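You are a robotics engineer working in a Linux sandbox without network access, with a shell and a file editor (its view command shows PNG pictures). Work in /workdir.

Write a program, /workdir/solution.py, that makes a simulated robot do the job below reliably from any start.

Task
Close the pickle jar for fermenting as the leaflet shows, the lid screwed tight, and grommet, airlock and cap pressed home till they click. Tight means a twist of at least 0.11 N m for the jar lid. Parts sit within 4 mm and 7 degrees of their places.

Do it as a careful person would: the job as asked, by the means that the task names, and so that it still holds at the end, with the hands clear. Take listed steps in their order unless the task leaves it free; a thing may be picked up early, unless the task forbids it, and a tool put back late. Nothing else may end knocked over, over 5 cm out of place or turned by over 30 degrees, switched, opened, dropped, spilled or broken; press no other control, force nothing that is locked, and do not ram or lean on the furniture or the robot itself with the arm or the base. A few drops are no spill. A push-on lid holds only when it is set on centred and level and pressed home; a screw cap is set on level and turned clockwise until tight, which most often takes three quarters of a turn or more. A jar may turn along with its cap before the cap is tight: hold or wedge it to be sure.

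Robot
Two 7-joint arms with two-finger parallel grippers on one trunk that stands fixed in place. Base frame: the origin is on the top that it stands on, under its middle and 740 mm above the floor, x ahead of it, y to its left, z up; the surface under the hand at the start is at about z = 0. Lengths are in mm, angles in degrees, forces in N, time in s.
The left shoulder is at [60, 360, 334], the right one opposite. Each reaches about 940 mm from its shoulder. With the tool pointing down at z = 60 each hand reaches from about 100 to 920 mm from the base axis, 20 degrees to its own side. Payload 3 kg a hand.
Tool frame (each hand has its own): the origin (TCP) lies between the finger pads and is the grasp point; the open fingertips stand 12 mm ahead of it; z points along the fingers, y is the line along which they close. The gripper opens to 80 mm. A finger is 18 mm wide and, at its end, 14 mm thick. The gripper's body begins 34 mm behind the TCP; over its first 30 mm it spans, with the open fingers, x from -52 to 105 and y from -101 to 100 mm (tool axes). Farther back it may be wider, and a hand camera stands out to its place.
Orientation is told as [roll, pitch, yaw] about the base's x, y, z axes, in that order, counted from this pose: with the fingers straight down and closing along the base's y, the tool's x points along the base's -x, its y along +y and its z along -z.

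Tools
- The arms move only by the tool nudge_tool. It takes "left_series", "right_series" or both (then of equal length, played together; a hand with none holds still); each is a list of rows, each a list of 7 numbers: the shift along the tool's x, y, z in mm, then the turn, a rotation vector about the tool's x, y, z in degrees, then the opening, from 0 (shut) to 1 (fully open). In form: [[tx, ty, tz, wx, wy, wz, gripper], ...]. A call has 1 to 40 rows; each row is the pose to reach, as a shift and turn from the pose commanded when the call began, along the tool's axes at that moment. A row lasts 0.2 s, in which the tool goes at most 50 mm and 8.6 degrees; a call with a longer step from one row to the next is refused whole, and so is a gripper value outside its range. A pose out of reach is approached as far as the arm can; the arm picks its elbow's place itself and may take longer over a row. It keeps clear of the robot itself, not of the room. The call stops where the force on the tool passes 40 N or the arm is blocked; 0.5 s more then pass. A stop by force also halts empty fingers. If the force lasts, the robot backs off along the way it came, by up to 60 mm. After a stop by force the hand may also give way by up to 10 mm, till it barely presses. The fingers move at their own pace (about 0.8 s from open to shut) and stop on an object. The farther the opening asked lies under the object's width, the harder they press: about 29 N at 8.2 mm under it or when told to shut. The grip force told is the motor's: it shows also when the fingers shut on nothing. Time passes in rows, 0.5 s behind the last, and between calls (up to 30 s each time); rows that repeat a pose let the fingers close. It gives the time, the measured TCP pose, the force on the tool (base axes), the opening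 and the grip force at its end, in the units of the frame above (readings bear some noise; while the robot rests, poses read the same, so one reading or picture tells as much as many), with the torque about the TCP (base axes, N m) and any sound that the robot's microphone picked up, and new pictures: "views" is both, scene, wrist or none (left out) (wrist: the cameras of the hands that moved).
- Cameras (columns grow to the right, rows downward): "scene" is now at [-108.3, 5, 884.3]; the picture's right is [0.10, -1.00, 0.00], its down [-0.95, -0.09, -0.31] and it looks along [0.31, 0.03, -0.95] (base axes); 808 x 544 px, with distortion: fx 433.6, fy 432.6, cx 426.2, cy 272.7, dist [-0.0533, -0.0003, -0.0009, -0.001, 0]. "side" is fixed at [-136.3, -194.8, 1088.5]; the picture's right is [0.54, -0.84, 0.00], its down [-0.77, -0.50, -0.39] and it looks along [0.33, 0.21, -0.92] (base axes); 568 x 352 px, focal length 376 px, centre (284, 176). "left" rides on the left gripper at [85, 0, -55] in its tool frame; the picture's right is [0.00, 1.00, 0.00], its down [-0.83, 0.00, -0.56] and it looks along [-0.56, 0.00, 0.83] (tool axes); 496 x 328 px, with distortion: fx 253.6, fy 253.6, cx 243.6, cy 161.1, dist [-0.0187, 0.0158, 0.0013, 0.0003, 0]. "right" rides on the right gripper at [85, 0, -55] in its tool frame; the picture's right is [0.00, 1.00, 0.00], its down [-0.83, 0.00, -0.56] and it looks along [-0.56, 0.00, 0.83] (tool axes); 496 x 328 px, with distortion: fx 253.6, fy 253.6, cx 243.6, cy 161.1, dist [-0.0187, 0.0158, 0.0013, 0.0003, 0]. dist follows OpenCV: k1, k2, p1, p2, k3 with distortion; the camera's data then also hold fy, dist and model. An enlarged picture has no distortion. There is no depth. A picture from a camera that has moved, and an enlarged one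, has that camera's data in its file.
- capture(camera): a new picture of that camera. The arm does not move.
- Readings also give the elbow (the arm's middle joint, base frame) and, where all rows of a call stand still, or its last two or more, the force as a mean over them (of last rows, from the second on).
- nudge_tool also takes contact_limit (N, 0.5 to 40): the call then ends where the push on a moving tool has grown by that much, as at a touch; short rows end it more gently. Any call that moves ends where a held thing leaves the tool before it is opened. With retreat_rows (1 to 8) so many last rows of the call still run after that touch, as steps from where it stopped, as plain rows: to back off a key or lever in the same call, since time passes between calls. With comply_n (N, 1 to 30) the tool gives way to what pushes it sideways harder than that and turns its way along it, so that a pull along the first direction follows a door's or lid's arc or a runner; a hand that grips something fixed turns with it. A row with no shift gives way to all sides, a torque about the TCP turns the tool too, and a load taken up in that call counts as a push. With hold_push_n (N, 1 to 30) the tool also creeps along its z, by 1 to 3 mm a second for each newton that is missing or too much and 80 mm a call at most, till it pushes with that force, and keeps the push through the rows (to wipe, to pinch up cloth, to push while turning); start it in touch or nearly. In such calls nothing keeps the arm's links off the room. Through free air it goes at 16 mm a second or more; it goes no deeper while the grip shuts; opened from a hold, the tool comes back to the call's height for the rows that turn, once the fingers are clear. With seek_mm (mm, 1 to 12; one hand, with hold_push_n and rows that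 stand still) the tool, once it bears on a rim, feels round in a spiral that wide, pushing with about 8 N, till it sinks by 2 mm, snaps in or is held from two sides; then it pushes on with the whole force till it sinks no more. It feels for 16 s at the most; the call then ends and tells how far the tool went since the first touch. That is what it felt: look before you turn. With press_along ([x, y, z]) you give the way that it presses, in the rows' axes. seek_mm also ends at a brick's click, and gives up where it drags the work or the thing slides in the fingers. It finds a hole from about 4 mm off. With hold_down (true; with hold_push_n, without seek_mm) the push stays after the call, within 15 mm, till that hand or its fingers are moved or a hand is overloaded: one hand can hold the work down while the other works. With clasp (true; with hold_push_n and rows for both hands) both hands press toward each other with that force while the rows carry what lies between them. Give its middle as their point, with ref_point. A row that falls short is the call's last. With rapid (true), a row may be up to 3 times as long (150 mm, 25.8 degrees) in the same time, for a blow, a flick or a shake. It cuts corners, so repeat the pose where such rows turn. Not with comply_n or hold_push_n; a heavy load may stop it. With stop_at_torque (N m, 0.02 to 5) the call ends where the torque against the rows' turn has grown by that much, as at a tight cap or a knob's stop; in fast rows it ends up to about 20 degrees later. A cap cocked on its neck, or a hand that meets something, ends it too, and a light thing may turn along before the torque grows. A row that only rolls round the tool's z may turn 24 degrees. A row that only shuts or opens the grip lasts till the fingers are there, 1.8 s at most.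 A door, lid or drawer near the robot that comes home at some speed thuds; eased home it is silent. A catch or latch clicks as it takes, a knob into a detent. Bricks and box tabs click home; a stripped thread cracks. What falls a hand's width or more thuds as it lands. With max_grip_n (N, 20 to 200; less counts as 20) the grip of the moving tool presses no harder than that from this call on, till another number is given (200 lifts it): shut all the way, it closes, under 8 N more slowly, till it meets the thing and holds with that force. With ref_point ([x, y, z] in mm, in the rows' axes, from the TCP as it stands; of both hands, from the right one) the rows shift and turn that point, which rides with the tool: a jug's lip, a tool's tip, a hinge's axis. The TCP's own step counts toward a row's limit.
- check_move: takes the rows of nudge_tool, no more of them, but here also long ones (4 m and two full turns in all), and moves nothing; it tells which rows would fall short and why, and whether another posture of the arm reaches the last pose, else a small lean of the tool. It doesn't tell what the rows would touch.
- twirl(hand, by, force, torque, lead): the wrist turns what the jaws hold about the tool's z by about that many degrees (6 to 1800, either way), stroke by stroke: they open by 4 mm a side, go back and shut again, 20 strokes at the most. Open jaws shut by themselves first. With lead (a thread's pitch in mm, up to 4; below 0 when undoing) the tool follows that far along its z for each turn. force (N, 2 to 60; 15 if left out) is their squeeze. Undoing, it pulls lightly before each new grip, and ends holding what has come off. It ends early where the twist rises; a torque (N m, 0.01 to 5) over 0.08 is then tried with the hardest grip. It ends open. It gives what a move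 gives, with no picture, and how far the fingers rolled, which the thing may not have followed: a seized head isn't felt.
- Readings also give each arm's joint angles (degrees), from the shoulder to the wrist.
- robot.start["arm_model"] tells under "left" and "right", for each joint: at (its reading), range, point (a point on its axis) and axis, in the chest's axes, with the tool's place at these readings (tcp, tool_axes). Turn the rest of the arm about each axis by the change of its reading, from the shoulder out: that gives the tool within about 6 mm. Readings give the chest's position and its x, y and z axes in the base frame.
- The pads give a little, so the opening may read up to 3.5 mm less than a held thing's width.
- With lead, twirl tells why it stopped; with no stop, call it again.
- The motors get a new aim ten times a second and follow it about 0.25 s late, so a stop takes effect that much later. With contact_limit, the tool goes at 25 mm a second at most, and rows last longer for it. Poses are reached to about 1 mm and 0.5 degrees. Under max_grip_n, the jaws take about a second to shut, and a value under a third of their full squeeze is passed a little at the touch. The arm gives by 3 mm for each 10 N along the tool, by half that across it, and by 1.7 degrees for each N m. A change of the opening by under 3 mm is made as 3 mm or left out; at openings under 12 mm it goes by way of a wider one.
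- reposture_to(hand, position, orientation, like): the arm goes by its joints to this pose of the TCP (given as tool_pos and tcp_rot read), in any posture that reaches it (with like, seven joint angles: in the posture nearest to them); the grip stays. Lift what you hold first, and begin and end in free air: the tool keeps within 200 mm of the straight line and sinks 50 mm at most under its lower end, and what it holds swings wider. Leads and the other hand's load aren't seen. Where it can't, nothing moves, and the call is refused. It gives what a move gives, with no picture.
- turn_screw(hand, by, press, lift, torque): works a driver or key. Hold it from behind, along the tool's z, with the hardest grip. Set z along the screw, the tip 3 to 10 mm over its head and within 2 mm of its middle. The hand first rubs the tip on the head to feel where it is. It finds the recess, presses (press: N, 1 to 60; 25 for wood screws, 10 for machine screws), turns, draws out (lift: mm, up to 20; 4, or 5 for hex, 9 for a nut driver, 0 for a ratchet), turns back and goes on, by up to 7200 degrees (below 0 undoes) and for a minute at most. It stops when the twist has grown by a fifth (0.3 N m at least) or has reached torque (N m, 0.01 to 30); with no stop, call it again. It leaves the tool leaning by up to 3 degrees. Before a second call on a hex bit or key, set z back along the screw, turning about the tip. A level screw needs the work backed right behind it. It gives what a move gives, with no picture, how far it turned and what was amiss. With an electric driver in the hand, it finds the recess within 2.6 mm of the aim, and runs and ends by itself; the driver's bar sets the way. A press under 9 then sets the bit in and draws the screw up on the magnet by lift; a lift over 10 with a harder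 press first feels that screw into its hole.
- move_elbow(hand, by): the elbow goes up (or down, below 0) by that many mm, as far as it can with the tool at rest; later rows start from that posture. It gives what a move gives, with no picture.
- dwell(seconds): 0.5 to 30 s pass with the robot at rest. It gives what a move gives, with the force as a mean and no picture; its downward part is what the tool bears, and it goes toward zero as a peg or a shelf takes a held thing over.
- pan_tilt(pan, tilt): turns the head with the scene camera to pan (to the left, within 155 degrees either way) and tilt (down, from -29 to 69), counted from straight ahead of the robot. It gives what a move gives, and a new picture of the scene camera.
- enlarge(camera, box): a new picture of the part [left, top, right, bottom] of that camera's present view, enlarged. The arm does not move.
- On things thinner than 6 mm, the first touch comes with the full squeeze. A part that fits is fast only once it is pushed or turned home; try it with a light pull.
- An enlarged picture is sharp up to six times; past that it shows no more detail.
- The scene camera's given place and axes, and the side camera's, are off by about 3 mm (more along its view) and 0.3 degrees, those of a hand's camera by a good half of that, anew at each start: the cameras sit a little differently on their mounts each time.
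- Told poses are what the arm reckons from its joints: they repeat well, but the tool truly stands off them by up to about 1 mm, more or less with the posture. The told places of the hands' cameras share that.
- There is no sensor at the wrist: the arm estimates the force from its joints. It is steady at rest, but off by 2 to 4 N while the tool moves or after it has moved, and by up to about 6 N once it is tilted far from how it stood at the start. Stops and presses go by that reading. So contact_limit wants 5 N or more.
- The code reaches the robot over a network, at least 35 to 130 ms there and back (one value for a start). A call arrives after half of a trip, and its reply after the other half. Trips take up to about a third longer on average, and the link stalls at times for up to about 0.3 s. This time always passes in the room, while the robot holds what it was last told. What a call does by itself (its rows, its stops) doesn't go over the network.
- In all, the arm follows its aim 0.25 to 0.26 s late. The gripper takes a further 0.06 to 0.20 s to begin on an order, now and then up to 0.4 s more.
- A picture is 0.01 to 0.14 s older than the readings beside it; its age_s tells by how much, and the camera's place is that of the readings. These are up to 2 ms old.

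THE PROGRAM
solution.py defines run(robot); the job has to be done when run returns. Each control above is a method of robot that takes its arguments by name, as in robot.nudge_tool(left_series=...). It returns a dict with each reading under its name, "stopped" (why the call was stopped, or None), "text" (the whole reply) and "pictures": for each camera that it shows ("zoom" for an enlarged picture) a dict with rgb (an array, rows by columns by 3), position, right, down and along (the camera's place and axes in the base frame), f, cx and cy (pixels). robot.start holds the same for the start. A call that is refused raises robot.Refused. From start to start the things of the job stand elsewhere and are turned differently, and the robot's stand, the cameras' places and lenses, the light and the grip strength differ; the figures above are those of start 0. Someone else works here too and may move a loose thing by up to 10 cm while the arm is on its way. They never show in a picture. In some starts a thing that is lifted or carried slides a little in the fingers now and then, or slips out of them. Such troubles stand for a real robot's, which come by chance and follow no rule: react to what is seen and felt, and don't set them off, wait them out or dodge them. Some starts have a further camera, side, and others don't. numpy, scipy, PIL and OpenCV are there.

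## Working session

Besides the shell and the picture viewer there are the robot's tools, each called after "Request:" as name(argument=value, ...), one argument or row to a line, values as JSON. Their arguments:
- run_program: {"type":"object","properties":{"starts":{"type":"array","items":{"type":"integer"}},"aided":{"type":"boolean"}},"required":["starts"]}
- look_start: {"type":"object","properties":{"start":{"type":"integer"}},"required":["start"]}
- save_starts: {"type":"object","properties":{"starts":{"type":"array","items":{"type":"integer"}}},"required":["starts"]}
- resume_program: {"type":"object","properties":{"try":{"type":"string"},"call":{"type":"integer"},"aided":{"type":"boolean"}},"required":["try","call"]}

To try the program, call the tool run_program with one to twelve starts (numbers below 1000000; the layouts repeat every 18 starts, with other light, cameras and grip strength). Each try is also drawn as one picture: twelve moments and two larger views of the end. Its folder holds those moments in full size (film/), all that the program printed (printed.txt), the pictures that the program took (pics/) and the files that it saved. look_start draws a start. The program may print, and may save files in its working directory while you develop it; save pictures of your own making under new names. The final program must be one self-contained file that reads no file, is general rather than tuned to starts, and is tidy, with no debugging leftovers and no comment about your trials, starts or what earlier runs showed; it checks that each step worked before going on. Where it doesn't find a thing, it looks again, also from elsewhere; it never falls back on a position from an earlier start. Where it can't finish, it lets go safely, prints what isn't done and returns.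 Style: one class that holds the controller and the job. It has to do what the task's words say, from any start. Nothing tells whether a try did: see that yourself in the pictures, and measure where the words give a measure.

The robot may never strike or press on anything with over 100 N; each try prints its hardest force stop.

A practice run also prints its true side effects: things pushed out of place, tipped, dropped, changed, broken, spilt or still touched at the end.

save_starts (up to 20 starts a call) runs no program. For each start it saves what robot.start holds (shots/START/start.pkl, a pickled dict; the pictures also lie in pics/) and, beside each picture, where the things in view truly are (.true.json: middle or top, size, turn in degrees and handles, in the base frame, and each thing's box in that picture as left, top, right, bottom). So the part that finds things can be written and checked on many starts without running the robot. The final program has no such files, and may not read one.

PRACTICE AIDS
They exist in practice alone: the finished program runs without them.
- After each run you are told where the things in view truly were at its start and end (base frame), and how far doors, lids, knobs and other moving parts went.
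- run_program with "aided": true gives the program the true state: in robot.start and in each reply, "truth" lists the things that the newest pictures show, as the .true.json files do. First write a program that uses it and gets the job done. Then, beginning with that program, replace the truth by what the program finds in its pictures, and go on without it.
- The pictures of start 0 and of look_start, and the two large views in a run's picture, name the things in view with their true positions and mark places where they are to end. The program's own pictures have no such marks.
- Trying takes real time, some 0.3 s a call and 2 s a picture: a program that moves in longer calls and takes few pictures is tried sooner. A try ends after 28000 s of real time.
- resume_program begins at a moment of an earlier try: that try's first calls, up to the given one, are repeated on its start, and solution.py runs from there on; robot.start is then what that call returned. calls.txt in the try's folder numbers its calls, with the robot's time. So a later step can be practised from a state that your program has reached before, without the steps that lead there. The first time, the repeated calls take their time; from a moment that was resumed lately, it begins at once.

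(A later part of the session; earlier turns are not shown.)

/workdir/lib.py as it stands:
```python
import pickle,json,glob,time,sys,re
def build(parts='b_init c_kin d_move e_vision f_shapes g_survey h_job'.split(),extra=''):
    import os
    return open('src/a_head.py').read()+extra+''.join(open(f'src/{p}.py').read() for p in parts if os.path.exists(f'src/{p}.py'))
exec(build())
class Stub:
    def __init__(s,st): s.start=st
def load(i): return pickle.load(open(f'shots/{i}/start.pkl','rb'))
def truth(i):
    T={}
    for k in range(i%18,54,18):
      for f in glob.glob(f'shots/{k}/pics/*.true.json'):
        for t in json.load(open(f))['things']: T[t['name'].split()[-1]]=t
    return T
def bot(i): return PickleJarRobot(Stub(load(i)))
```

```bash
cd /workdir && wc -l src/*.py && cat mk.sh e.py devlog.py
```

```text
  110 src/a_head.py
   33 src/b_init.py
  176 src/c_kin.py
  116 src/d_move.py
   86 src/e_vision.py
   93 src/f_shapes.py
  253 src/g_survey.py
  336 src/h_job.py
 1203 total
python3 - <<'F'
import lib
open('solution.py','w').write(lib.build()+open('devlog.py').read()+open('e.py').read())
F
def run(robot):
    j=Logged(robot); t0=time.time()
    try: j.run()
    except Trouble as e: print('TROUBLE',e)
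    except Exception: log(traceback.format_exc()); print(traceback.format_exc()[-300:])
    print('done',len(j.done),'real',round(time.time()-t0),[s[7:] for s in j.sounds])

import pickle, time, traceback, sys
LOG=open('log.txt','w',buffering=1)
def log(*a): print(*a,file=LOG)
def r1(v): return np.round(np.asarray(v,float),1).tolist()
class Logged(PickleJarRobot):
    T={}; n=0; npic=0
    def call(self, control, **a):
        try: r=PickleJarRobot.call(self,control,**a)
        except self.robot.Refused as e:
            log('   REFUSED',control,str(e)[:150]); raise
        self.n+=1
        if 'truth' in r: self.T=dict(self.T,**{t['name'].split()[-1]:t for t in r['truth']})
        h=a.get('hand') or ('left' if 'left_series' in a else 'right')
        ex=[x[x.find("):")+1:][:110] for x in r['text'].split('\n') if not x.startswith(('left_','right_','time','chest','head','stops so','every row','truth')) and 'joints allow' not in x]
        if control in('enlarge','capture'): return r
        if control=='check_move':
            if ex: log('   check',ex)
            return r
        o={k:v for k,v in a.items() if k not in('left_series','right_series','hand','position','orientation','like')}
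        log('%6.1f %s %s'%(r['time'],control[:5],h[0]),r[h+'_tool_pos'],r[h+'_tcp_rot'],'F',r[h+'_force'],'Mz',r[h+'_moment'][2],'w',r[h+'_width'],r[h+'_grip_force'],o or '',ex or '')
        return r
    def err(self,name,place,axis):
        t=self.T.get(name)
        if not t: return ''
        return 'err %s tilt %s'%(r1(place+axis*t['size'][2]/2*(1 if t['tilt']<20 else 1)-t['centre']),t['tilt'])
    def fit(self,picture,name,place,axis,freedoms,spans,others=()):
        out=PickleJarRobot.fit(self,picture,name,place,axis,freedoms,spans,others)
        self.npic+=1
        pickle.dump(dict(picture=picture,name=name,place=place,axis=axis,freedoms=freedoms,spans=spans,others=others,out=out,truth=self.T),open('fit%03d_%s.pkl'%(self.npic,name),'wb'))
        log('   FIT%03d %s %s moved %s lean %.1f q %.2f'%(self.npic,name,r1(out[0]),r1(out[0]-place),np.degrees(np.arccos(min(1,out[1][2]))),out[2]),self.err(name,*out[:2]))
        return out
    def look(self,cameras):
        V=PickleJarRobot.look(self,cameras)
        for v in V:
            self.npic+=1
            pickle.dump(dict(view={k:x for k,x in v.items() if k not in('colour','cover')},reading={k:x for k,x in self.reading.items() if k not in('pictures','truth')},things=dict(self.things),held=self.held,done=list(self.done),leaflet=self.leaflet,truth=self.T),open('view%03d.pkl'%self.npic,'wb'))
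        return V
    def search(self,views,name,*a):
        out=PickleJarRobot.search(self,views,name,*a)
        was=self.things.get(name)
        if len(views)>1 or (out[1]>0.3 and was is not None and np.linalg.norm((out[0]-was[0])[:2])>15): log('   search',name,len(views),r1(out[0]),'%.2f'%out[1],self.err(name,out[0],UP))
        return out
    def approach(self,plans):
        p=PickleJarRobot.approach(self,plans)
        if plans: log('   plan',p and (p['hand'],'park',p['park'],'room',round(p['room']),r1(p['joints'])))
        return p
def traced(n):
    f=getattr(Logged,n)
    def g(self,*a,**k):
        log('==',n,*[x for x in a if isinstance(x,str)])
        try: return f(self,*a,**k)
        except Exception as e:
            log('!!',n,repr(e)[:200]); raise
    setattr(Logged,n,g)
for n in "survey pick_up set_down insert mount screw_lid recover tamp inspect".split():
    if hasattr(Logged,n): traced(n)
```

```bash
cd /workdir && cat src/a_head.py src/b_init.py src/c_kin.py
```

```text
"""Closes a pickle jar for fermenting: press, weight, lid, grommet, airlock, bell and cap."""
from collections import namedtuple

import cv2
import numpy as np
from scipy.spatial.transform import Rotation

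HANDS = ("left", "right")
UP = np.array([0.0, 0.0, 1.0])
TOOL_DOWN = np.diag([-1.0, 1.0, -1.0])
MIRROR = {"right": np.array([1.0, 1.0, 1.0]), "left": np.array([1.0, -1.0, 1.0])}

# The right arm's links (offset, length, twist); the left arm is its mirror image.
LINKS = [(0, 0, 0), (0, 0, -90), (0, 316, 90), (82.5, 0, 90), (-82.5, 384, -90), (0, 0, 90), (88, 0, 90)]
JOINT_SIGN = np.array([1, 1, 1, -1, 1, -1, 1])
JOINT_ZERO = np.array([0, 0, 0, 0, 0, 180, 0])
WRIST_TO_TCP = 207.0

# The arm's bulk as capsules: frame (0 base, 1 to 7 links, 8 tool), two ends, radius.
ARM_BULK = [
    (0, (0, 0, -303), (0, 0, -223), 72), (0, (-85, 0, -278), (0, 0, -263), 65),
    (0, (-120, -60, -323), (20, -40, -323), 35), (0, (-120, 60, -323), (20, 40, -323), 35),
    (1, (0, 0, -190), (0, 0, -130), 58), (1, (0, 0, -130), (0, -65, -10), 56), (1, (0, -75, 0), (0, 0, 0), 58),
    (2, (0, 0, 0), (0, 0, 75), 58), (2, (0, -10, 65), (0, -130, 0), 56), (2, (0, -130, 0), (0, -190, 0), 57),
    (3, (0, 0, -120), (0, 0, -70), 57), (3, (0, 0, -70), (82, 55, 0), 54), (3, (82, 0, 0), (82, 60, 0), 54),
    (4, (0, 0, 0), (0, 0, 60), 54), (4, (0, 0, 55), (-82, 70, 0), 54), (4, (-82, 70, 0), (-82, 120, 0), 57),
    (5, (0, 0, -260), (0, 0, -215), 57), (5, (0, 20, -210), (0, 75, -140), 38),
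    (5, (0, 75, -140), (0, 95, -30), 34), (5, (0, 20, 0), (0, 82, 0), 50),
    (6, (0, 0, -10), (0, 0, 15), 48), (6, (0, 0, 10), (88, 0, 0), 46), (6, (88, 40, 0), (88, -25, 0), 47),
    (7, (0, 0, 55), (0, 0, 85), 45),
    (8, (0, -75, -85), (0, 75, -85), 30), (8, (0, -80, -58), (0, 80, -58), 24),
    (8, (30, 0, -100), (90, 0, -68), 13), (8, (102, -8, -68), (102, 8, -68), 7), (8, (95, -8, -55), (95, 8, -55), 7),
    (8, (82, -8, -63), (82, 8, -63), 7), (8, (-45, -9, -49), (-45, 9, -49), 7), (8, (-31, -7, -45), (-31, 7, -45), 10),
    (8, (-33, -4, -63), (-33, 4, -63), 13),
]
FOOT_KEEP_OUT = (105.0, 190.0)
KEEP_OUT = (10, 14, 22, 20, 20, 20, 20, 20, 20)
MAST_BULK = [((0, 0, 0), (0, 0, 40), 48), ((30, 0, 95), (-90, 0, 95), 30), ((0, 0, 100), (-160, 0, 880), 22),
             ((-160, 0, 890), (-115, 0, 890), 70)]
PARKED = (-12.0, 0.0, 62.0, 0.0, 130.0, 0.0)
PARK_HEADINGS = (20.0, 50.0, 80.0, 110.0)
FULL_OPENING = 80.0
AMPLE = 25.0
LIFT = 26.0
TRAVEL_HEIGHT = 400.0
REAR_LIMIT = -190.0

# Edges of a finger's pad in the tool's frame, y counted from the pad's face.
FINGER_EDGES = [((10.2, 8.5, -6), (10.2, 8.5, 8)), ((9.5, 7.2, -6.9), (-6.5, 7.2, -6.9))]
PIXEL_MIDDLE = 0.5
FAINT_EDGE = 0.12

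FINGER_BOXES = [((-10, -1, -8), (11, 15, 11)), ((-11, 6, -40), (12, 45, -8))]
# Each thing as a stack of cylinders (radius, from, to) and the further circles (radius, height) that show on it.
SHAPES = {
    "jar": ([(49, 0, 12), (46.8, 12, 136), (40.75, 150, 170)],
            [(37.25, 170), (42, 163.5), (42.2, 160.5), (43.25, 121), (8.9, 121)]),
    "press": ([(34.9, 0.8, 3.3), (6.3, 3.3, 39.4)], []),
    "weight": ([(32.6, 1.3, 13.6), (13, 13.6, 28.4)], [(7.3, 29.1)]),
    "lid": ([(45.1, 1.6, 16.3), (20.8, 16.3, 34.3)], [(7.3, 34.8)]),
    "grommet": ([(6.6, 0.4, 9), (11.4, 9, 18.4)], [(5.5, 18)]),
    "airlock": ([(3.7, 1.5, 32.4), (16, 32.4, 82)], [(14, 81.8)]),
    "bell": ([(10.8, 3.3, 42.8)], []),
    "cap": ([(18.7, 0, 13)], []),
    "block": ([(60, 0, 28)], []),
}
LEAFLET = (420.0, 193.0, 265.0)
WOOD, WOOD_SPREAD = (0.24, -0.42), (0.2, 0.28)
# Colours relative to the wood (log red/green, log blue/green, log green) and how widely they vary.
COLOURS = {
    "wood": ((0, 0, 0), (0.06, 0.09, 0.45)),
    "leaflet": ((-0.19, 0.3, 0.2), (0.08, 0.1, 0.35)),
    "jar": ((-0.31, -0.1, -0.21), (0.12, 0.18, 0.35)),
    "lid": ((-0.18, 0.29, 0.46), (0.07, 0.1, 0.25)),
    "weight": ((-0.34, 0.47, -0.05), (0.09, 0.11, 0.3)),
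    "press": ((-0.39, -0.35, -0.07), (0.13, 0.2, 0.4)),
    "cap": ((0.77, 0.25, -0.68), (0.28, 0.22, 0.4)),
    "bell": ((0.01, -0.72, 0.12), (0.11, 0.28, 0.45)),
    "grommet": ((-0.14, 0.31, -1.3), (0.16, 0.2, 0.4)),
    "airlock": ((-0.19, 0.32, 0.3), (0.08, 0.1, 0.3)),
}
# The radius of each thing where it lies ready, and heights above the table at which it is that wide.
SLICES = {"jar": (44, (100, 135)), "lid": (45, (14,)), "weight": (33, (12,)), "press": (35, (3,)),
          "cap": (19, (9,)), "bell": (11, (10, 36)), "grommet": (11, (34,)), "airlock": (16, (48, 84))}
FOOT_HEIGHTS = {"grommet": 19.0, "airlock": 8.0}
TABLE_MIDDLE, TABLE_SPANS = (240.0, 0.0), (400.0, 680.0)
LOOKOUTS = [(230, -230, 560), (230, 230, 560), (450, 260, 560), (450, -260, 560), (330, 0, 560), (300, 480, 560)]
CAMERA_PITCH = 34.0
SIGHTED, JAR_SIGHTED, FITS = 0.4, 0.24, 0.27
SLIDE, RAISE = np.eye(6)[:2], np.eye(6)[2:3]

# The parts in the leaflet's order: what each goes onto, the height of its foot once it is home, how far above that
# it may stop when lowered lightly, how high above its foot it is gripped, its width there, how far the fingers
# open for it and how hard they may squeeze it.
Part = namedtuple("Part", "base seat leeway grasp width opening squeeze")
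PARTS = {
    "press": Part("jar", 125.0, 5.0, 33.0, 12.5, 36.0, 200),
    "weight": Part("press", 128.0, 5.0, 28.0, 25.6, 46.0, 200),
    "lid": Part("jar", 157.0, 3.5, 31.0, 41.1, 64.0, 200),
    "grommet": Part("lid", 182.0, 12.0, 23.0, 17.5, 42.0, 20),
    "airlock": Part("grommet", 183.0, 19.0, 68.0, 31.0, 52.0, 200),
    "bell": Part("airlock", 219.0, 8.0, 43.0, 21.4, 42.0, 20),
    "cap": Part("airlock", 254.5, 12.0, 14.0, 36.9, 58.0, 20),
}
PUSH_FITS = ("grommet", "airlock", "cap")
# Tilts of the tool and offsets from a part's axis, the plainest first, for parts that stand close to an arm's foot.
GRASP_TIERS = [((0,), (0,)), ((-15, 15), (0,)), ((-24, -32, 30, 45), (0, 4)), ((-32, -38, -45, 55), (4, 7))]
ARM_GIVE = 0.3
LID_THREAD = 6.0
STROKE, STROKE_PUSH, TIGHT_TORQUE = 150.0, 18.0, 0.3


class Trouble(Exception):
    """A step that did not work; the message says why."""


class PickleJarRobot:
    """The controller of both arms and the job."""

    def __init__(self, robot):
        self.robot = robot
        self.reading = robot.start
        model = robot.start["arm_model"]["right"]
        self.shoulder = np.add(robot.start["chest position"], model["point"][0])
        self.joint_range = np.array(model["range"])
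        rows = [(frame, self.beads(start, end, radius)) for frame, start, end, radius in ARM_BULK]
        self.balls = np.vstack([balls for _, balls in rows])
        self.ball_frame = np.concatenate([[frame] * len(balls) for frame, balls in rows])
        self.mast = np.vstack([self.beads(*capsule) for capsule in MAST_BULK])
        self.parked = dict.fromkeys(HANDS)
        self.opening = dict.fromkeys(HANDS, FULL_OPENING)
        self.way_back = {hand: [] for hand in HANDS}
        self.sounds = []
        self.things = {}
        self.leaflet = None
        self.mounts = {}
        self.views = []
        self.held = None
        self.done = []

    @staticmethod
    def other(hand):
        return HANDS[1 - HANDS.index(hand)]

    # ------------------------------------------------------------------ arm model

    @staticmethod
    def rotation(roll, pitch, yaw):
        """The tool's axes for an orientation as the robot tells it."""
        return Rotation.from_euler("xyz", [roll, pitch, yaw], degrees=True).as_matrix() @ TOOL_DOWN

    @staticmethod
    def beads(start, end, radius):
        """A capsule as a row of balls, each x, y, z, radius."""
        count = 2 + int(np.linalg.norm(np.subtract(end, start)) / (0.8 * radius))
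        return np.c_[np.linspace(start, end, count), np.full(count, radius)]

    def frames(self, joints):
        """The frames of the right arm's base, links and tool for each row of joint angles."""
        angles = np.radians(np.atleast_2d(joints) * JOINT_SIGN + JOINT_ZERO)
        frames = np.tile(np.eye(4), (len(angles), 9, 1, 1))
        frames[:, 0, :3, 3] = self.shoulder
        for i, (offset, length, twist) in enumerate(LINKS):
            c, s = np.cos(angles[:, i]), np.sin(angles[:, i])
            ct, st = np.cos(np.radians(twist)), np.sin(np.radians(twist))
            link = frames[:, i + 1].copy()
            link[:, :3, 0] = np.c_[c, s * ct, s * st]
            link[:, :3, 1] = np.c_[-s, c * ct, c * st]
            link[:, :3, 2:] = [[0, offset], [-st, -length * st], [ct, length * ct]]
            frames[:, i + 1] = frames[:, i] @ link
        frames[:, 8] = frames[:, 7] @ [[-1, 0, 0, 0], [0, -1, 0, 0], [0, 0, 1, WRIST_TO_TCP], [0, 0, 0, 1]]
        return frames

    def tool_pose(self, hand, joints):
        """The tool's place and axes at these joint angles."""
        tool, flip = self.frames(joints)[0, 8], MIRROR[hand]
        return tool[:3, 3] * flip, tool[:3, :3] * np.outer(flip, flip)

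    def follow(self, hand, joints, places, axes, rounds):
        """Brings each posture to its pose by least joint motion, as the robot does, and tells which arrive."""
        flip = MIRROR[hand]
        joints, places, axes = np.array(joints, float), places * flip, axes * np.outer(flip, flip)
        for _ in range(rounds):
            frames = self.frames(joints)
            tool = frames[:, 8]
            hinges = frames[:, 1:8, :3, 2] * JOINT_SIGN[:, None]
            levers = (tool[:, None, :3, 3] - frames[:, 1:8, :3, 3]) / 1000
            jacobian = np.concatenate([np.cross(hinges, levers), hinges], axis=2)
            turn = Rotation.from_matrix(axes @ tool[:, :3, :3].transpose(0, 2, 1)).as_rotvec()
            error = np.c_[(places - tool[:, :3, 3]) / 1000, turn]
            gram = jacobian.transpose(0, 2, 1) @ jacobian + 1e-5 * np.eye(6)
            step = (jacobian @ np.linalg.solve(gram, error[..., None]))[..., 0]
            joints += np.degrees(step / np.maximum(1, np.abs(step).max(axis=1, keepdims=True) / 0.35))
        return joints, np.linalg.norm(error, axis=1) < 0.004

    def bulk(self, hand, joints):
        """The centres of the balls that stand for the arm, for each row of joint angles."""
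        frames = self.frames(joints)[:, self.ball_frame]
        return (np.einsum("nbij,bj->nbi", frames[..., :3, :3], self.balls[:, :3]) + frames[..., :3, 3]) * MIRROR[hand]

    @staticmethod
    def gap(centres, radii, others, other_radii):
        """The least gap between two sets of balls, for each posture."""
        squares = (centres ** 2).sum(-1)[..., None] + (others ** 2).sum(-1)[..., None, :]
        squares = squares - 2 * centres @ np.swapaxes(others, -1, -2)
        return (np.sqrt(np.maximum(squares, 0)) - radii[:, None] - other_radii).min(axis=(1, 2))

    def room_gap(self, centres, radii, ignore=()):
        """The least gap between balls and the things on the table, for each posture."""
        gaps = np.full(centres.shape[:2], 1000.0)
        for name, (place, axis) in self.things.items():
            if name in ignore:
                continue
            offset = centres - place
            radius, height = self.extent(name)
            along = offset @ axis
            across = np.linalg.norm(offset - along[..., None] * axis, axis=-1) - radius
            beyond = np.abs(along - height / 2) - height / 2
            gaps = np.minimum(gaps, np.hypot(np.maximum(across, 0), np.maximum(beyond, 0)))
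        if self.leaflet is not None:
            x, y, heading = self.leaflet
            local = np.abs((centres - [x, y, 0]) @ Rotation.from_euler("z", heading, degrees=True).as_matrix()
                           - [0, 0, LEAFLET[2] / 2])
            local[..., 1] += 0.2 * np.clip(centres[..., 2], 0, LEAFLET[2])
            gaps = np.minimum(gaps, np.linalg.norm(np.maximum(local - np.divide(LEAFLET, 2), 0), axis=-1))
        return (gaps - radii).min(axis=1)

    def fixed_gap(self, centres, radii, ignore):
        """The least gap between balls and all that stands still: the arms' feet, the mast and the things."""
        feet = np.hypot(centres[..., 0] - self.shoulder[0], np.abs(centres[..., 1]) + self.shoulder[1])
        feet = np.hypot(np.maximum(feet - FOOT_KEEP_OUT[0], 0), np.maximum(centres[..., 2] - FOOT_KEEP_OUT[1], 0))
        return np.min([(feet - radii).min(axis=1) * 2, self.gap(centres, radii, self.mast[:, :3], self.mast[:, 3]),
                       self.room_gap(centres, radii, ignore)], axis=0)

    def clearance(self, hand, joints, other_joints, ignore=()):
        """How much room each posture leaves: to the joints' ends, the robot itself and the things about."""
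        centres, radii, frame = self.bulk(hand, joints), self.balls[:, 3], self.ball_frame
        other = self.bulk(self.other(hand), other_joints)[0]
        moving, far, near = frame >= 3, frame >= 6, frame <= 2
        padded = radii + np.take(KEEP_OUT, frame)
        margin = np.minimum(joints - self.joint_range[:, 0], self.joint_range[:, 1] - joints).min(axis=1)
        return np.min([
            4 * margin - 8,
            self.gap(centres[:, moving], radii[moving], other, padded),
            self.gap(centres[:, far], radii[far], centres[:, near], padded[near]),
            self.gap(centres[:, frame == 8], radii[frame == 8], centres[:, frame == 5], radii[frame == 5]) + 15,
            self.fixed_gap(centres[:, moving], radii[moving], ignore),
            2 * (centres[:, moving, 2] - radii[moving]).min(axis=1) - 6,
            (centres[:, moving, 0] - radii[moving]).min(axis=1) - REAR_LIMIT + 20,
        ], axis=0)

    @staticmethod
    def finger_balls(opening):
        return np.array([[x, side * (opening / 2 + 7 + flare), z, 7]
                         for side in (-1, 1) for x in (-3, 3) for z, flare in ((6, 0), (-8, 1), (-22, 8))])

    def hand_gap(self, places, axes, opening, ignore):
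        """The room that the hand alone, with its fingers so far open, has at each pose."""
        fingers = self.finger_balls(opening)
        balls = np.r_[self.balls[self.ball_frame == 8], fingers]
        centres = places[:, None] + np.einsum("nij,bj->nbi", axes, balls[:, :3])
        above_table = (centres[..., 2] - balls[:, 3])[:, :-len(fingers)].min(axis=1)
        return np.minimum(self.fixed_gap(centres, balls[:, 3], ignore), 2 * above_table - 6)

    def postures(self, hand, places, axes):
        """Several postures for each pose, with the elbow in different places, and the pose that each reaches."""
        swivels = np.arange(-90, 91, 30)
        index = np.repeat(np.arange(len(places)), len(swivels))
        reach = places[index] * MIRROR[hand] - self.shoulder
        bearing = np.degrees(np.arctan2(reach[:, 1], reach[:, 0]))
        yaw = np.degrees(np.arctan2(-axes[index, 0, 1], axes[index, 1, 1])) * MIRROR[hand][1]
        joints = np.tile([0.0, 25, 0, 125, 0, 30, 0], (len(index), 1))
        joints[:, 2] = np.tile(swivels, len(places))
        joints[:, 0], joints[:, 4], joints[:, 6] = bearing - joints[:, 2], -joints[:, 2] / 2, bearing - yaw
        joints, reached = self.follow(hand, joints, places[index], axes[index], 25)
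        middle = self.joint_range.mean(axis=1)
        joints = (joints - middle + 180) % 360 - 180 + middle
        reached &= ((joints > self.joint_range[:, 0]) & (joints < self.joint_range[:, 1])).all(axis=1)
        return joints[reached], index[reached]

    def plan(self, hands, options, opening=0.0, ignore=(), wrist_spare=0.0):
        """Ranks ways of reaching one of the options (place, axes, cost, way out) from travel height.

        Each plan names the hand, its posture at the top of the approach and how the other arm is parked.
        """
        places, axes, costs, ways_out = (np.array(column) for column in zip(*options))
        spare = self.hand_gap(places, axes, opening, ignore)
        usable = np.argsort(costs - np.minimum(spare, AMPLE))[:min(150, (spare > 0).sum())]
        plans = []
        for hand in hands if len(usable) else ():
            joints, index = self.postures(hand, places[usable], axes[usable])
            wrist = np.abs(joints[:, 6] - self.joint_range[6].mean())
            joints, index, wrist = (a[wrist < 160 - wrist_spare] for a in (joints, usable[index], wrist))
            for heading in PARK_HEADINGS if len(index) else ():
                effort = costs[index] + 0.03 * np.abs(joints[:, 4]) + 0.01 * wrist
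                effort = effort + (0 if self.parked[self.other(hand)] == heading else 3)
                room = np.minimum(self.clearance(hand, joints, np.array([-heading, *PARKED]), ignore), spare[index])
                best = np.argsort(effort - np.minimum(room, AMPLE) + 100 * (room <= 0))[:min(14, (room > 0).sum())]
                if len(best):
                    plans += self.trace(hand, heading, joints[best], places[index[best]], axes[index[best]],
                                        ways_out[index[best]], room[best], effort[best], ignore)
        return sorted(plans, key=lambda plan: -plan["score"])

    def trace(self, hand, heading, joints, places, axes, ways_out, room, effort, ignore):
        """Follows each posture from its pose back up to travel height, straight or slanting."""
        slants = np.array([[0, 0, 0], [110, 0, 0], [0, 110, 0], [0, -110, 0], [-80, 0, 0]])
        pick = np.repeat(np.arange(len(joints)), len(slants))
        slants = np.tile(slants, (len(joints), 1))
        joints, places, axes, room = joints[pick], places[pick], axes[pick], room[pick]
        lifts, hovers = places + LIFT * UP, places + ways_out[pick]
        tops = hovers + slants
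        tops[:, 2] = np.maximum(hovers[:, 2], TRAVEL_HEIGHT)
        parked = np.array([-heading, *PARKED])
        for stops in np.r_[np.linspace(lifts, hovers, 3), np.linspace(hovers, tops, 9)[1:]]:
            joints, reached = self.follow(hand, joints, stops, axes, 3)
            room = np.where(reached, np.minimum(room, self.clearance(hand, joints, parked, ignore)), -1)
        scores = np.minimum(room, AMPLE) - effort[pick] - 0.02 * np.linalg.norm(slants, axis=1)
        return [dict(hand=hand, park=heading, joints=joints[i], top=tops[i], hover=hovers[i], place=places[i],
                     axes=axes[i], room=room[i], score=scores[i]) for i in np.flatnonzero(room > 0)]
```

```bash
cd /workdir && cat src/d_move.py src/e_vision.py src/f_shapes.py
```

```text
    # ------------------------------------------------------------------ motion

    def call(self, control, **arguments):
        """Runs one of the robot's controls and keeps its readings and what was heard."""
        reply = getattr(self.robot, control)(**arguments)
        if "time" in reply and "left_tool_pos" in reply:
            self.reading = reply
        self.sounds += [line for line in reply["text"].splitlines() if line.startswith("heard")]
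        return reply

    def pose(self, hand):
        return np.array(self.reading[hand + "_tool_pos"]), self.rotation(*self.reading[hand + "_tcp_rot"])

    def joints(self, hand):
        return np.array(self.reading[hand + "_joint angles"])

    def row(self, hand, place, axes):
        """The shift and turn, along the tool's axes, that lead from the present pose to this one."""
        here, present = self.pose(hand)
        return np.r_[present.T @ (place - here), Rotation.from_matrix(present.T @ axes).as_rotvec(degrees=True)]

    def play(self, hand, rows, **options):
        """Plays rows of shift and turn at the present opening and gives the reason for a stop, if any."""
        series = [[*map(float, row), self.opening[hand] / FULL_OPENING] for row in rows]
        return self.call("nudge_tool", **{hand + "_series": series}, **options)["stopped"]

    def glide(self, hand, place, axes, pace=30.0, **options):
        """Goes in a straight line, easing in and out, and gives the reason for a stop, if any."""
        row = self.row(hand, place, axes)
        count = int(min(36, np.ceil(max(np.linalg.norm(row[:3]) / pace, np.linalg.norm(row[3:]) / 7, 1))))
        shares = np.linspace(0, 1, count + 1)[1:] if count < 4 else np.r_[np.arange(0.5, count) / count, 1]
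        return self.play(hand, np.outer(shares, row), **options)

    def move(self, hand, place, axes, pace=30.0, within=3.0, **options):
        """Goes to a pose through free air and makes sure that the tool is there."""
        for _ in range(4):
            miss = self.row(hand, place, axes)
            distance = np.linalg.norm(miss[:3])
            if distance < within and np.linalg.norm(miss[3:]) < max(within / 2, 0.5):
                return
            aim = place if distance > 2 else place + 0.35 * (self.pose(hand)[0] - place)
            stopped = self.glide(hand, aim, axes, pace, **options)
            if stopped:
                raise Trouble(f"the {hand} hand was stopped on its way: {stopped}")
        if np.linalg.norm(self.pose(hand)[0] - place) > max(within, 3):
            raise Trouble(f"the {hand} hand does not get where it should")

    def grip(self, hand, opening, force=200):
        """Sets the fingers, waits for them and gives the width that they end at."""
        self.opening[hand] = float(np.clip(opening, 0, FULL_OPENING))
        self.play(hand, np.zeros((1 if opening else 3, 6)), max_grip_n=force)
        return self.reading[hand + "_width"]

    def reposture(self, hand, joints):
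        """Swings the arm, high above the table, into this posture."""
        place, axes = self.tool_pose(hand, joints)
        angles = Rotation.from_matrix(axes @ TOOL_DOWN).as_euler("xyz", degrees=True)
        try:
            stopped = self.call("reposture_to", hand=hand, position=place.tolist(), orientation=angles.tolist(),
                                like=np.asarray(joints, float).tolist())["stopped"]
        except self.robot.Refused:
            return False
        if stopped:
            raise Trouble(f"the {hand} arm was stopped on its way: {stopped}")
        return np.linalg.norm(self.pose(hand)[0] - place) < 10

    def rise(self, hand):
        """Takes the hand back up to travel height by the way that it came."""
        while self.way_back[hand]:
            place, axes = self.way_back[hand][-1]
            if place[2] > self.pose(hand)[0][2] - 2:
                self.move(hand, place, axes, pace=40, within=8)
            self.way_back[hand].pop()
        place, axes = self.pose(hand)
        if place[2] < TRAVEL_HEIGHT - 15:
            self.move(hand, np.r_[place[:2], TRAVEL_HEIGHT], axes, within=8)

    def park(self, hand, heading):
        """Folds an arm up out of the other's way, facing that many degrees outward."""
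        if self.parked[hand] != heading:
            self.rise(hand)
            self.parked[hand] = heading if self.reposture(hand, np.array([-heading, *PARKED])) else None
        return self.parked[hand] == heading

    def approach(self, plans):
        """Brings a hand to the top of the first plan whose way down the robot finds clear, and gives that plan."""
        refused = []
        for plan in plans:
            hand = plan["hand"]
            if any(plan["park"] == bad["park"] and np.abs(plan["joints"] - bad["joints"]).max() < 8 for bad in refused):
                continue
            self.rise(hand)
            if self.park(self.other(hand), plan["park"]):
                self.parked[hand] = None
                if self.reposture(hand, plan["joints"]) and self.reachable(hand, self.waypoints(plan), plan["axes"]):
                    self.way_back[hand] = [(plan["top"], plan["axes"])]
                    return plan
            refused.append(plan)
            if len(refused) == 8:
                break
        return None

    @staticmethod
    def waypoints(plan):
        return [plan["hover"], plan["place"] + LIFT * UP, plan["place"]]

    def reachable(self, hand, places, axes):
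        """Whether the robot can take the hand through these places."""
        rows = [[*map(float, self.row(hand, place, axes)), self.opening[hand] / FULL_OPENING] for place in places]
        return "fall short" not in self.call("check_move", **{hand + "_series": rows})["text"]

    def descend(self, hand, place, axes, **options):
        """Moves to a lower pose and notes it for the way back."""
        self.move(hand, place, axes, **options)
        self.way_back[hand].append((np.array(place), axes))

    # ------------------------------------------------------------------ seeing edges

    @staticmethod
    def project(picture, points):
        """The pixels at which points show in a picture, and their depths."""
        local = (points - picture["position"]) @ np.array([picture["right"], picture["down"], picture["along"]]).T
        x, y = np.moveaxis(np.clip(local[..., :2] / np.maximum(local[..., 2:], 1), -1.6, 1.6), -1, 0)
        if "dist" in picture:
            k1, k2, p1, p2, k3 = picture["dist"]
            r2 = x * x + y * y
            gain = 1 + r2 * (k1 + r2 * (k2 + r2 * k3))
            x, y = (x * gain + 2 * p1 * x * y + p2 * (r2 + 2 * x * x),
                    y * gain + 2 * p2 * x * y + p1 * (r2 + 2 * y * y))
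        pixels = np.stack([picture["f"] * x + picture["cx"], picture.get("fy", picture["f"]) * y + picture["cy"]], -1)
        return pixels, local[..., 2]

    @staticmethod
    def sample(image, pixels):
        """The image's values at these pixels; zero outside it."""
        flat = pixels.reshape(-1, 2).astype(np.float32) - PIXEL_MIDDLE
        padded = np.resize(flat, (-(-len(flat) // 1024), 1024, 2))
        values = cv2.remap(image, padded, None, cv2.INTER_LINEAR).reshape(-1, *image.shape[2:])
        return values[:len(flat)].reshape(pixels.shape[:-1] + image.shape[2:])

    @staticmethod
    def edges(picture, blur):
        """The strength and direction of the colour edges, blurred by so many pixels, as a structure tensor."""
        image = cv2.GaussianBlur(picture["rgb"].astype(np.float32), (0, 0), blur)
        grey = image.mean(axis=2, keepdims=True)
        level = cv2.GaussianBlur(grey, (0, 0), 5 * blur)[..., None] + 20
        image = np.dstack([grey, 2 * (image - grey)])
        across, down = (cv2.Sobel(image, cv2.CV_32F, *order) * 0.31 * blur / level for order in ((1, 0), (0, 1)))
        return np.dstack([(across * across).sum(2), (across * down).sum(2), (down * down).sum(2)])

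    def support(self, picture, edges, points, tangents):
        """How clearly, from 0 to 1, the picture shows an edge along the tangent at each point."""
        pixels = self.project(picture, points)[0]
        u, v = np.moveaxis(self.project(picture, points + 0.1 * tangents)[0] - pixels, -1, 0)
        uu, uv, vv = np.moveaxis(self.sample(edges, pixels), -1, 0)
        across = np.maximum((uu * v * v - 2 * uv * u * v + vv * u * u) / (u * u + v * v + 1e-12), 0)
        strength = np.maximum(np.sqrt(across) - 2 * np.sqrt(np.maximum(uu + vv - across, 0)), 0)
        return strength / (strength + FAINT_EDGE)

    @staticmethod
    def lattice(spans, step):
        """All shifts within these spans, one step apart."""
        lines = [np.arange(-(span // step), span // step + 0.5) * step for span in spans]
        return np.stack(np.meshgrid(*lines, indexing="ij"), -1).reshape(-1, len(spans))

    def climb(self, rate, best, step, finest):
        """Climbs from the given values to where the rating is highest, in ever smaller steps."""
        moves = self.lattice(np.ones(len(best)), 1)
        for _ in range(40):
            ratings = rate(best + step * moves)
            best = best + step * moves[ratings.argmax()]
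            if not moves[ratings.argmax()].any():
                step /= 2
                if step < finest:
                    break
        return best, ratings.max()

    def calibrate(self, hand, picture):
        """Finds a hand camera's true place on its gripper from the dark-to-bright edges of the open fingers."""
        place, axes = self.pose(hand)
        half = round(self.reading[hand + "_width"]) / 2
        line = np.vstack([np.linspace(*edge, 16) for edge in FINGER_EDGES])
        dark, bright = (np.vstack([(line + [0, half + aside, 0]) * [1, side, 1] for side in (-1, 1)])
                        for aside in (-0.4, 0.4))
        grey = cv2.GaussianBlur(picture["rgb"].astype(np.float32).mean(axis=2), (0, 0), 0.8)

        def rate(shifts):
            pad, finger = (self.sample(grey, self.project(picture, place + (points - shifts[:, None]) @ axes.T)[0])
                           for points in (dark, bright))
            return np.sqrt(np.maximum(finger - pad, 0)).mean(axis=1)

        shifts = self.lattice((7, 7, 7), 0.5)
        shift = self.climb(rate, shifts[rate(shifts).argmax()], 0.25, 0.03)[0]
        self.mounts[hand] = {key: np.asarray(picture[key]) @ axes for key in ("right", "down", "along")}
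        self.mounts[hand]["position"] = (picture["position"] - place) @ axes + shift

    def mounted(self, hand, picture):
        """A hand camera's picture with its calibrated place and the fingers that show in it."""
        place, axes = self.pose(hand)
        picture = dict(picture, **{key: axes @ vector for key, vector in self.mounts[hand].items()})
        return dict(picture, position=place + picture["position"], hand=(place, axes, self.reading[hand + "_width"]))

    # ------------------------------------------------------------------ fitting shapes

    @staticmethod
    def extent(name):
        """A thing's radius and height."""
        return max(body[0] for body in SHAPES[name][0]), SHAPES[name][0][-1][2]

    @staticmethod
    def unit(vector):
        return vector / np.maximum(np.linalg.norm(vector, axis=-1, keepdims=True), 1e-9)

    @staticmethod
    def behind(name, place, axis, points, eye):
        """Which of the points a thing hides from the eye."""
        along, rise = (points - place) @ axis, (eye - points) @ axis + 1e-9
        start = points - place - along[..., None] * axis
        drift = eye - points - rise[..., None] * axis
        nearest = -(start * drift).sum(-1) / ((drift * drift).sum(-1) + 1e-9)
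        hidden = np.zeros(along.shape, bool)
        for radius, low, high in SHAPES[name][0]:
            enter, leave = np.clip(np.sort([(low + 0.3 - along) / rise, (high - 0.3 - along) / rise], axis=0), 0, 1)
            passing = start + np.clip(nearest, enter, leave)[..., None] * drift
            hidden |= (leave > enter) & (np.linalg.norm(passing, axis=-1) < radius - 0.3)
        return hidden

    def behind_fingers(self, picture, points):
        """Which of the points the fingers hide from their hand's camera."""
        place, axes, width = picture["hand"]
        eye, local = (picture["position"] - place) @ axes, (points - place) @ axes
        hidden = np.zeros(points.shape[:-1], bool)
        for box in FINGER_BOXES:
            for side in (-1, 1):
                corners = np.add(box, [0, width / 2, 0]) * [1, side, 1]
                enter, leave = np.sort([(corner - local) / (eye - local + 1e-9) for corner in corners], axis=0)
                hidden |= np.maximum(enter.max(-1), 0) < leave.min(-1)
        return hidden

    def outline(self, name, place, axis, picture, others=()):
        """Points on those edges of a thing that the picture can show, and the edges' directions there."""
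        eye = picture["position"]
        aside = self.unit(np.cross(axis, eye - place + 1e-6))
        toward = np.cross(aside, axis)
        bodies, marks = SHAPES[name]
        points, tangents = [], []
        for radius, low, high in bodies:
            lean = min(radius / ((eye - place) @ toward), 1)
            heights = np.arange(low + 1.5, high, 3)[:, None]
            for side in (-1, 1) if lean < 0.9 else ():
                points.append(place + heights * axis + radius * (lean * toward + side * np.sqrt(1 - lean ** 2) * aside))
                tangents.append(np.tile(axis, (len(heights), 1)))
        for radius, height in [(radius, end) for radius, *ends in bodies for end in ends] + marks:
            turn = np.linspace(0, 2 * np.pi, int(30 + radius), endpoint=False)[:, None]
            points.append(place + height * axis + radius * (np.cos(turn) * toward + np.sin(turn) * aside))
            tangents.append(np.cos(turn) * aside - np.sin(turn) * toward)
        opaque = sum(map(len, points[:-len(marks)] if name == "jar" else points))
        points, tangents = np.vstack(points), np.vstack(tangents)
        pixels = self.project(picture, points)[0]
        seen = ((pixels > 3) & (pixels < np.array(picture["rgb"].shape[1::-1]) - 3)).all(axis=1)
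        seen[:opaque] &= ~self.behind(name, place, axis, points[:opaque], eye)
        for solid in others:
            seen &= ~self.behind(*solid, points, eye)
        if "hand" in picture:
            seen &= ~self.behind_fingers(picture, points)
        return points[seen], tangents[seen]

    def fit(self, picture, name, place, axis, freedoms, spans, others=()):
        """Fits a thing's outline to the picture's edges; gives its place, its axis and how well it fits.

        Each freedom is a shift and a turn about the thing's middle, of about a millimetre, searched within its span.
        """
        freedoms, spans = np.array(freedoms, float), np.array(spans, float)
        half = self.extent(name)[1] / 2
        scale = picture["f"] / self.project(picture, place + half * axis)[1]
        step = max(1 / scale, (np.prod(2 * spans) / 2500) ** (1 / len(spans)))
        moves, quality = self.lattice(spans, step), 0.0
        for blur in (max(0.7 * step * scale, 1.2), 2.0, 1.2):
            points, tangents = self.outline(name, place, axis, picture, others)
            if len(points) < 25:
                return place, axis, 0.0
            edges, middle = self.edges(picture, blur), place + half * axis

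            def rate(values):
                shifts = values @ freedoms
                turns = Rotation.from_rotvec(shifts[:, 3:]).as_matrix().transpose(0, 2, 1)
                moved = (points - middle) @ turns + middle + shifts[:, None, :3]
                return self.support(picture, edges, moved, tangents @ turns).mean(axis=1)

            best, quality = self.climb(rate, moves[rate(moves).argmax()], 0.5 * blur / scale, 0.1 * blur / scale)
            axis = Rotation.from_rotvec((best @ freedoms)[3:]).apply(axis)
            place = middle + (best @ freedoms)[:3] - half * axis
            moves = self.lattice(np.ones(len(spans)) * 2, 1) * 0.5 * blur / scale
        return place, axis, quality
```

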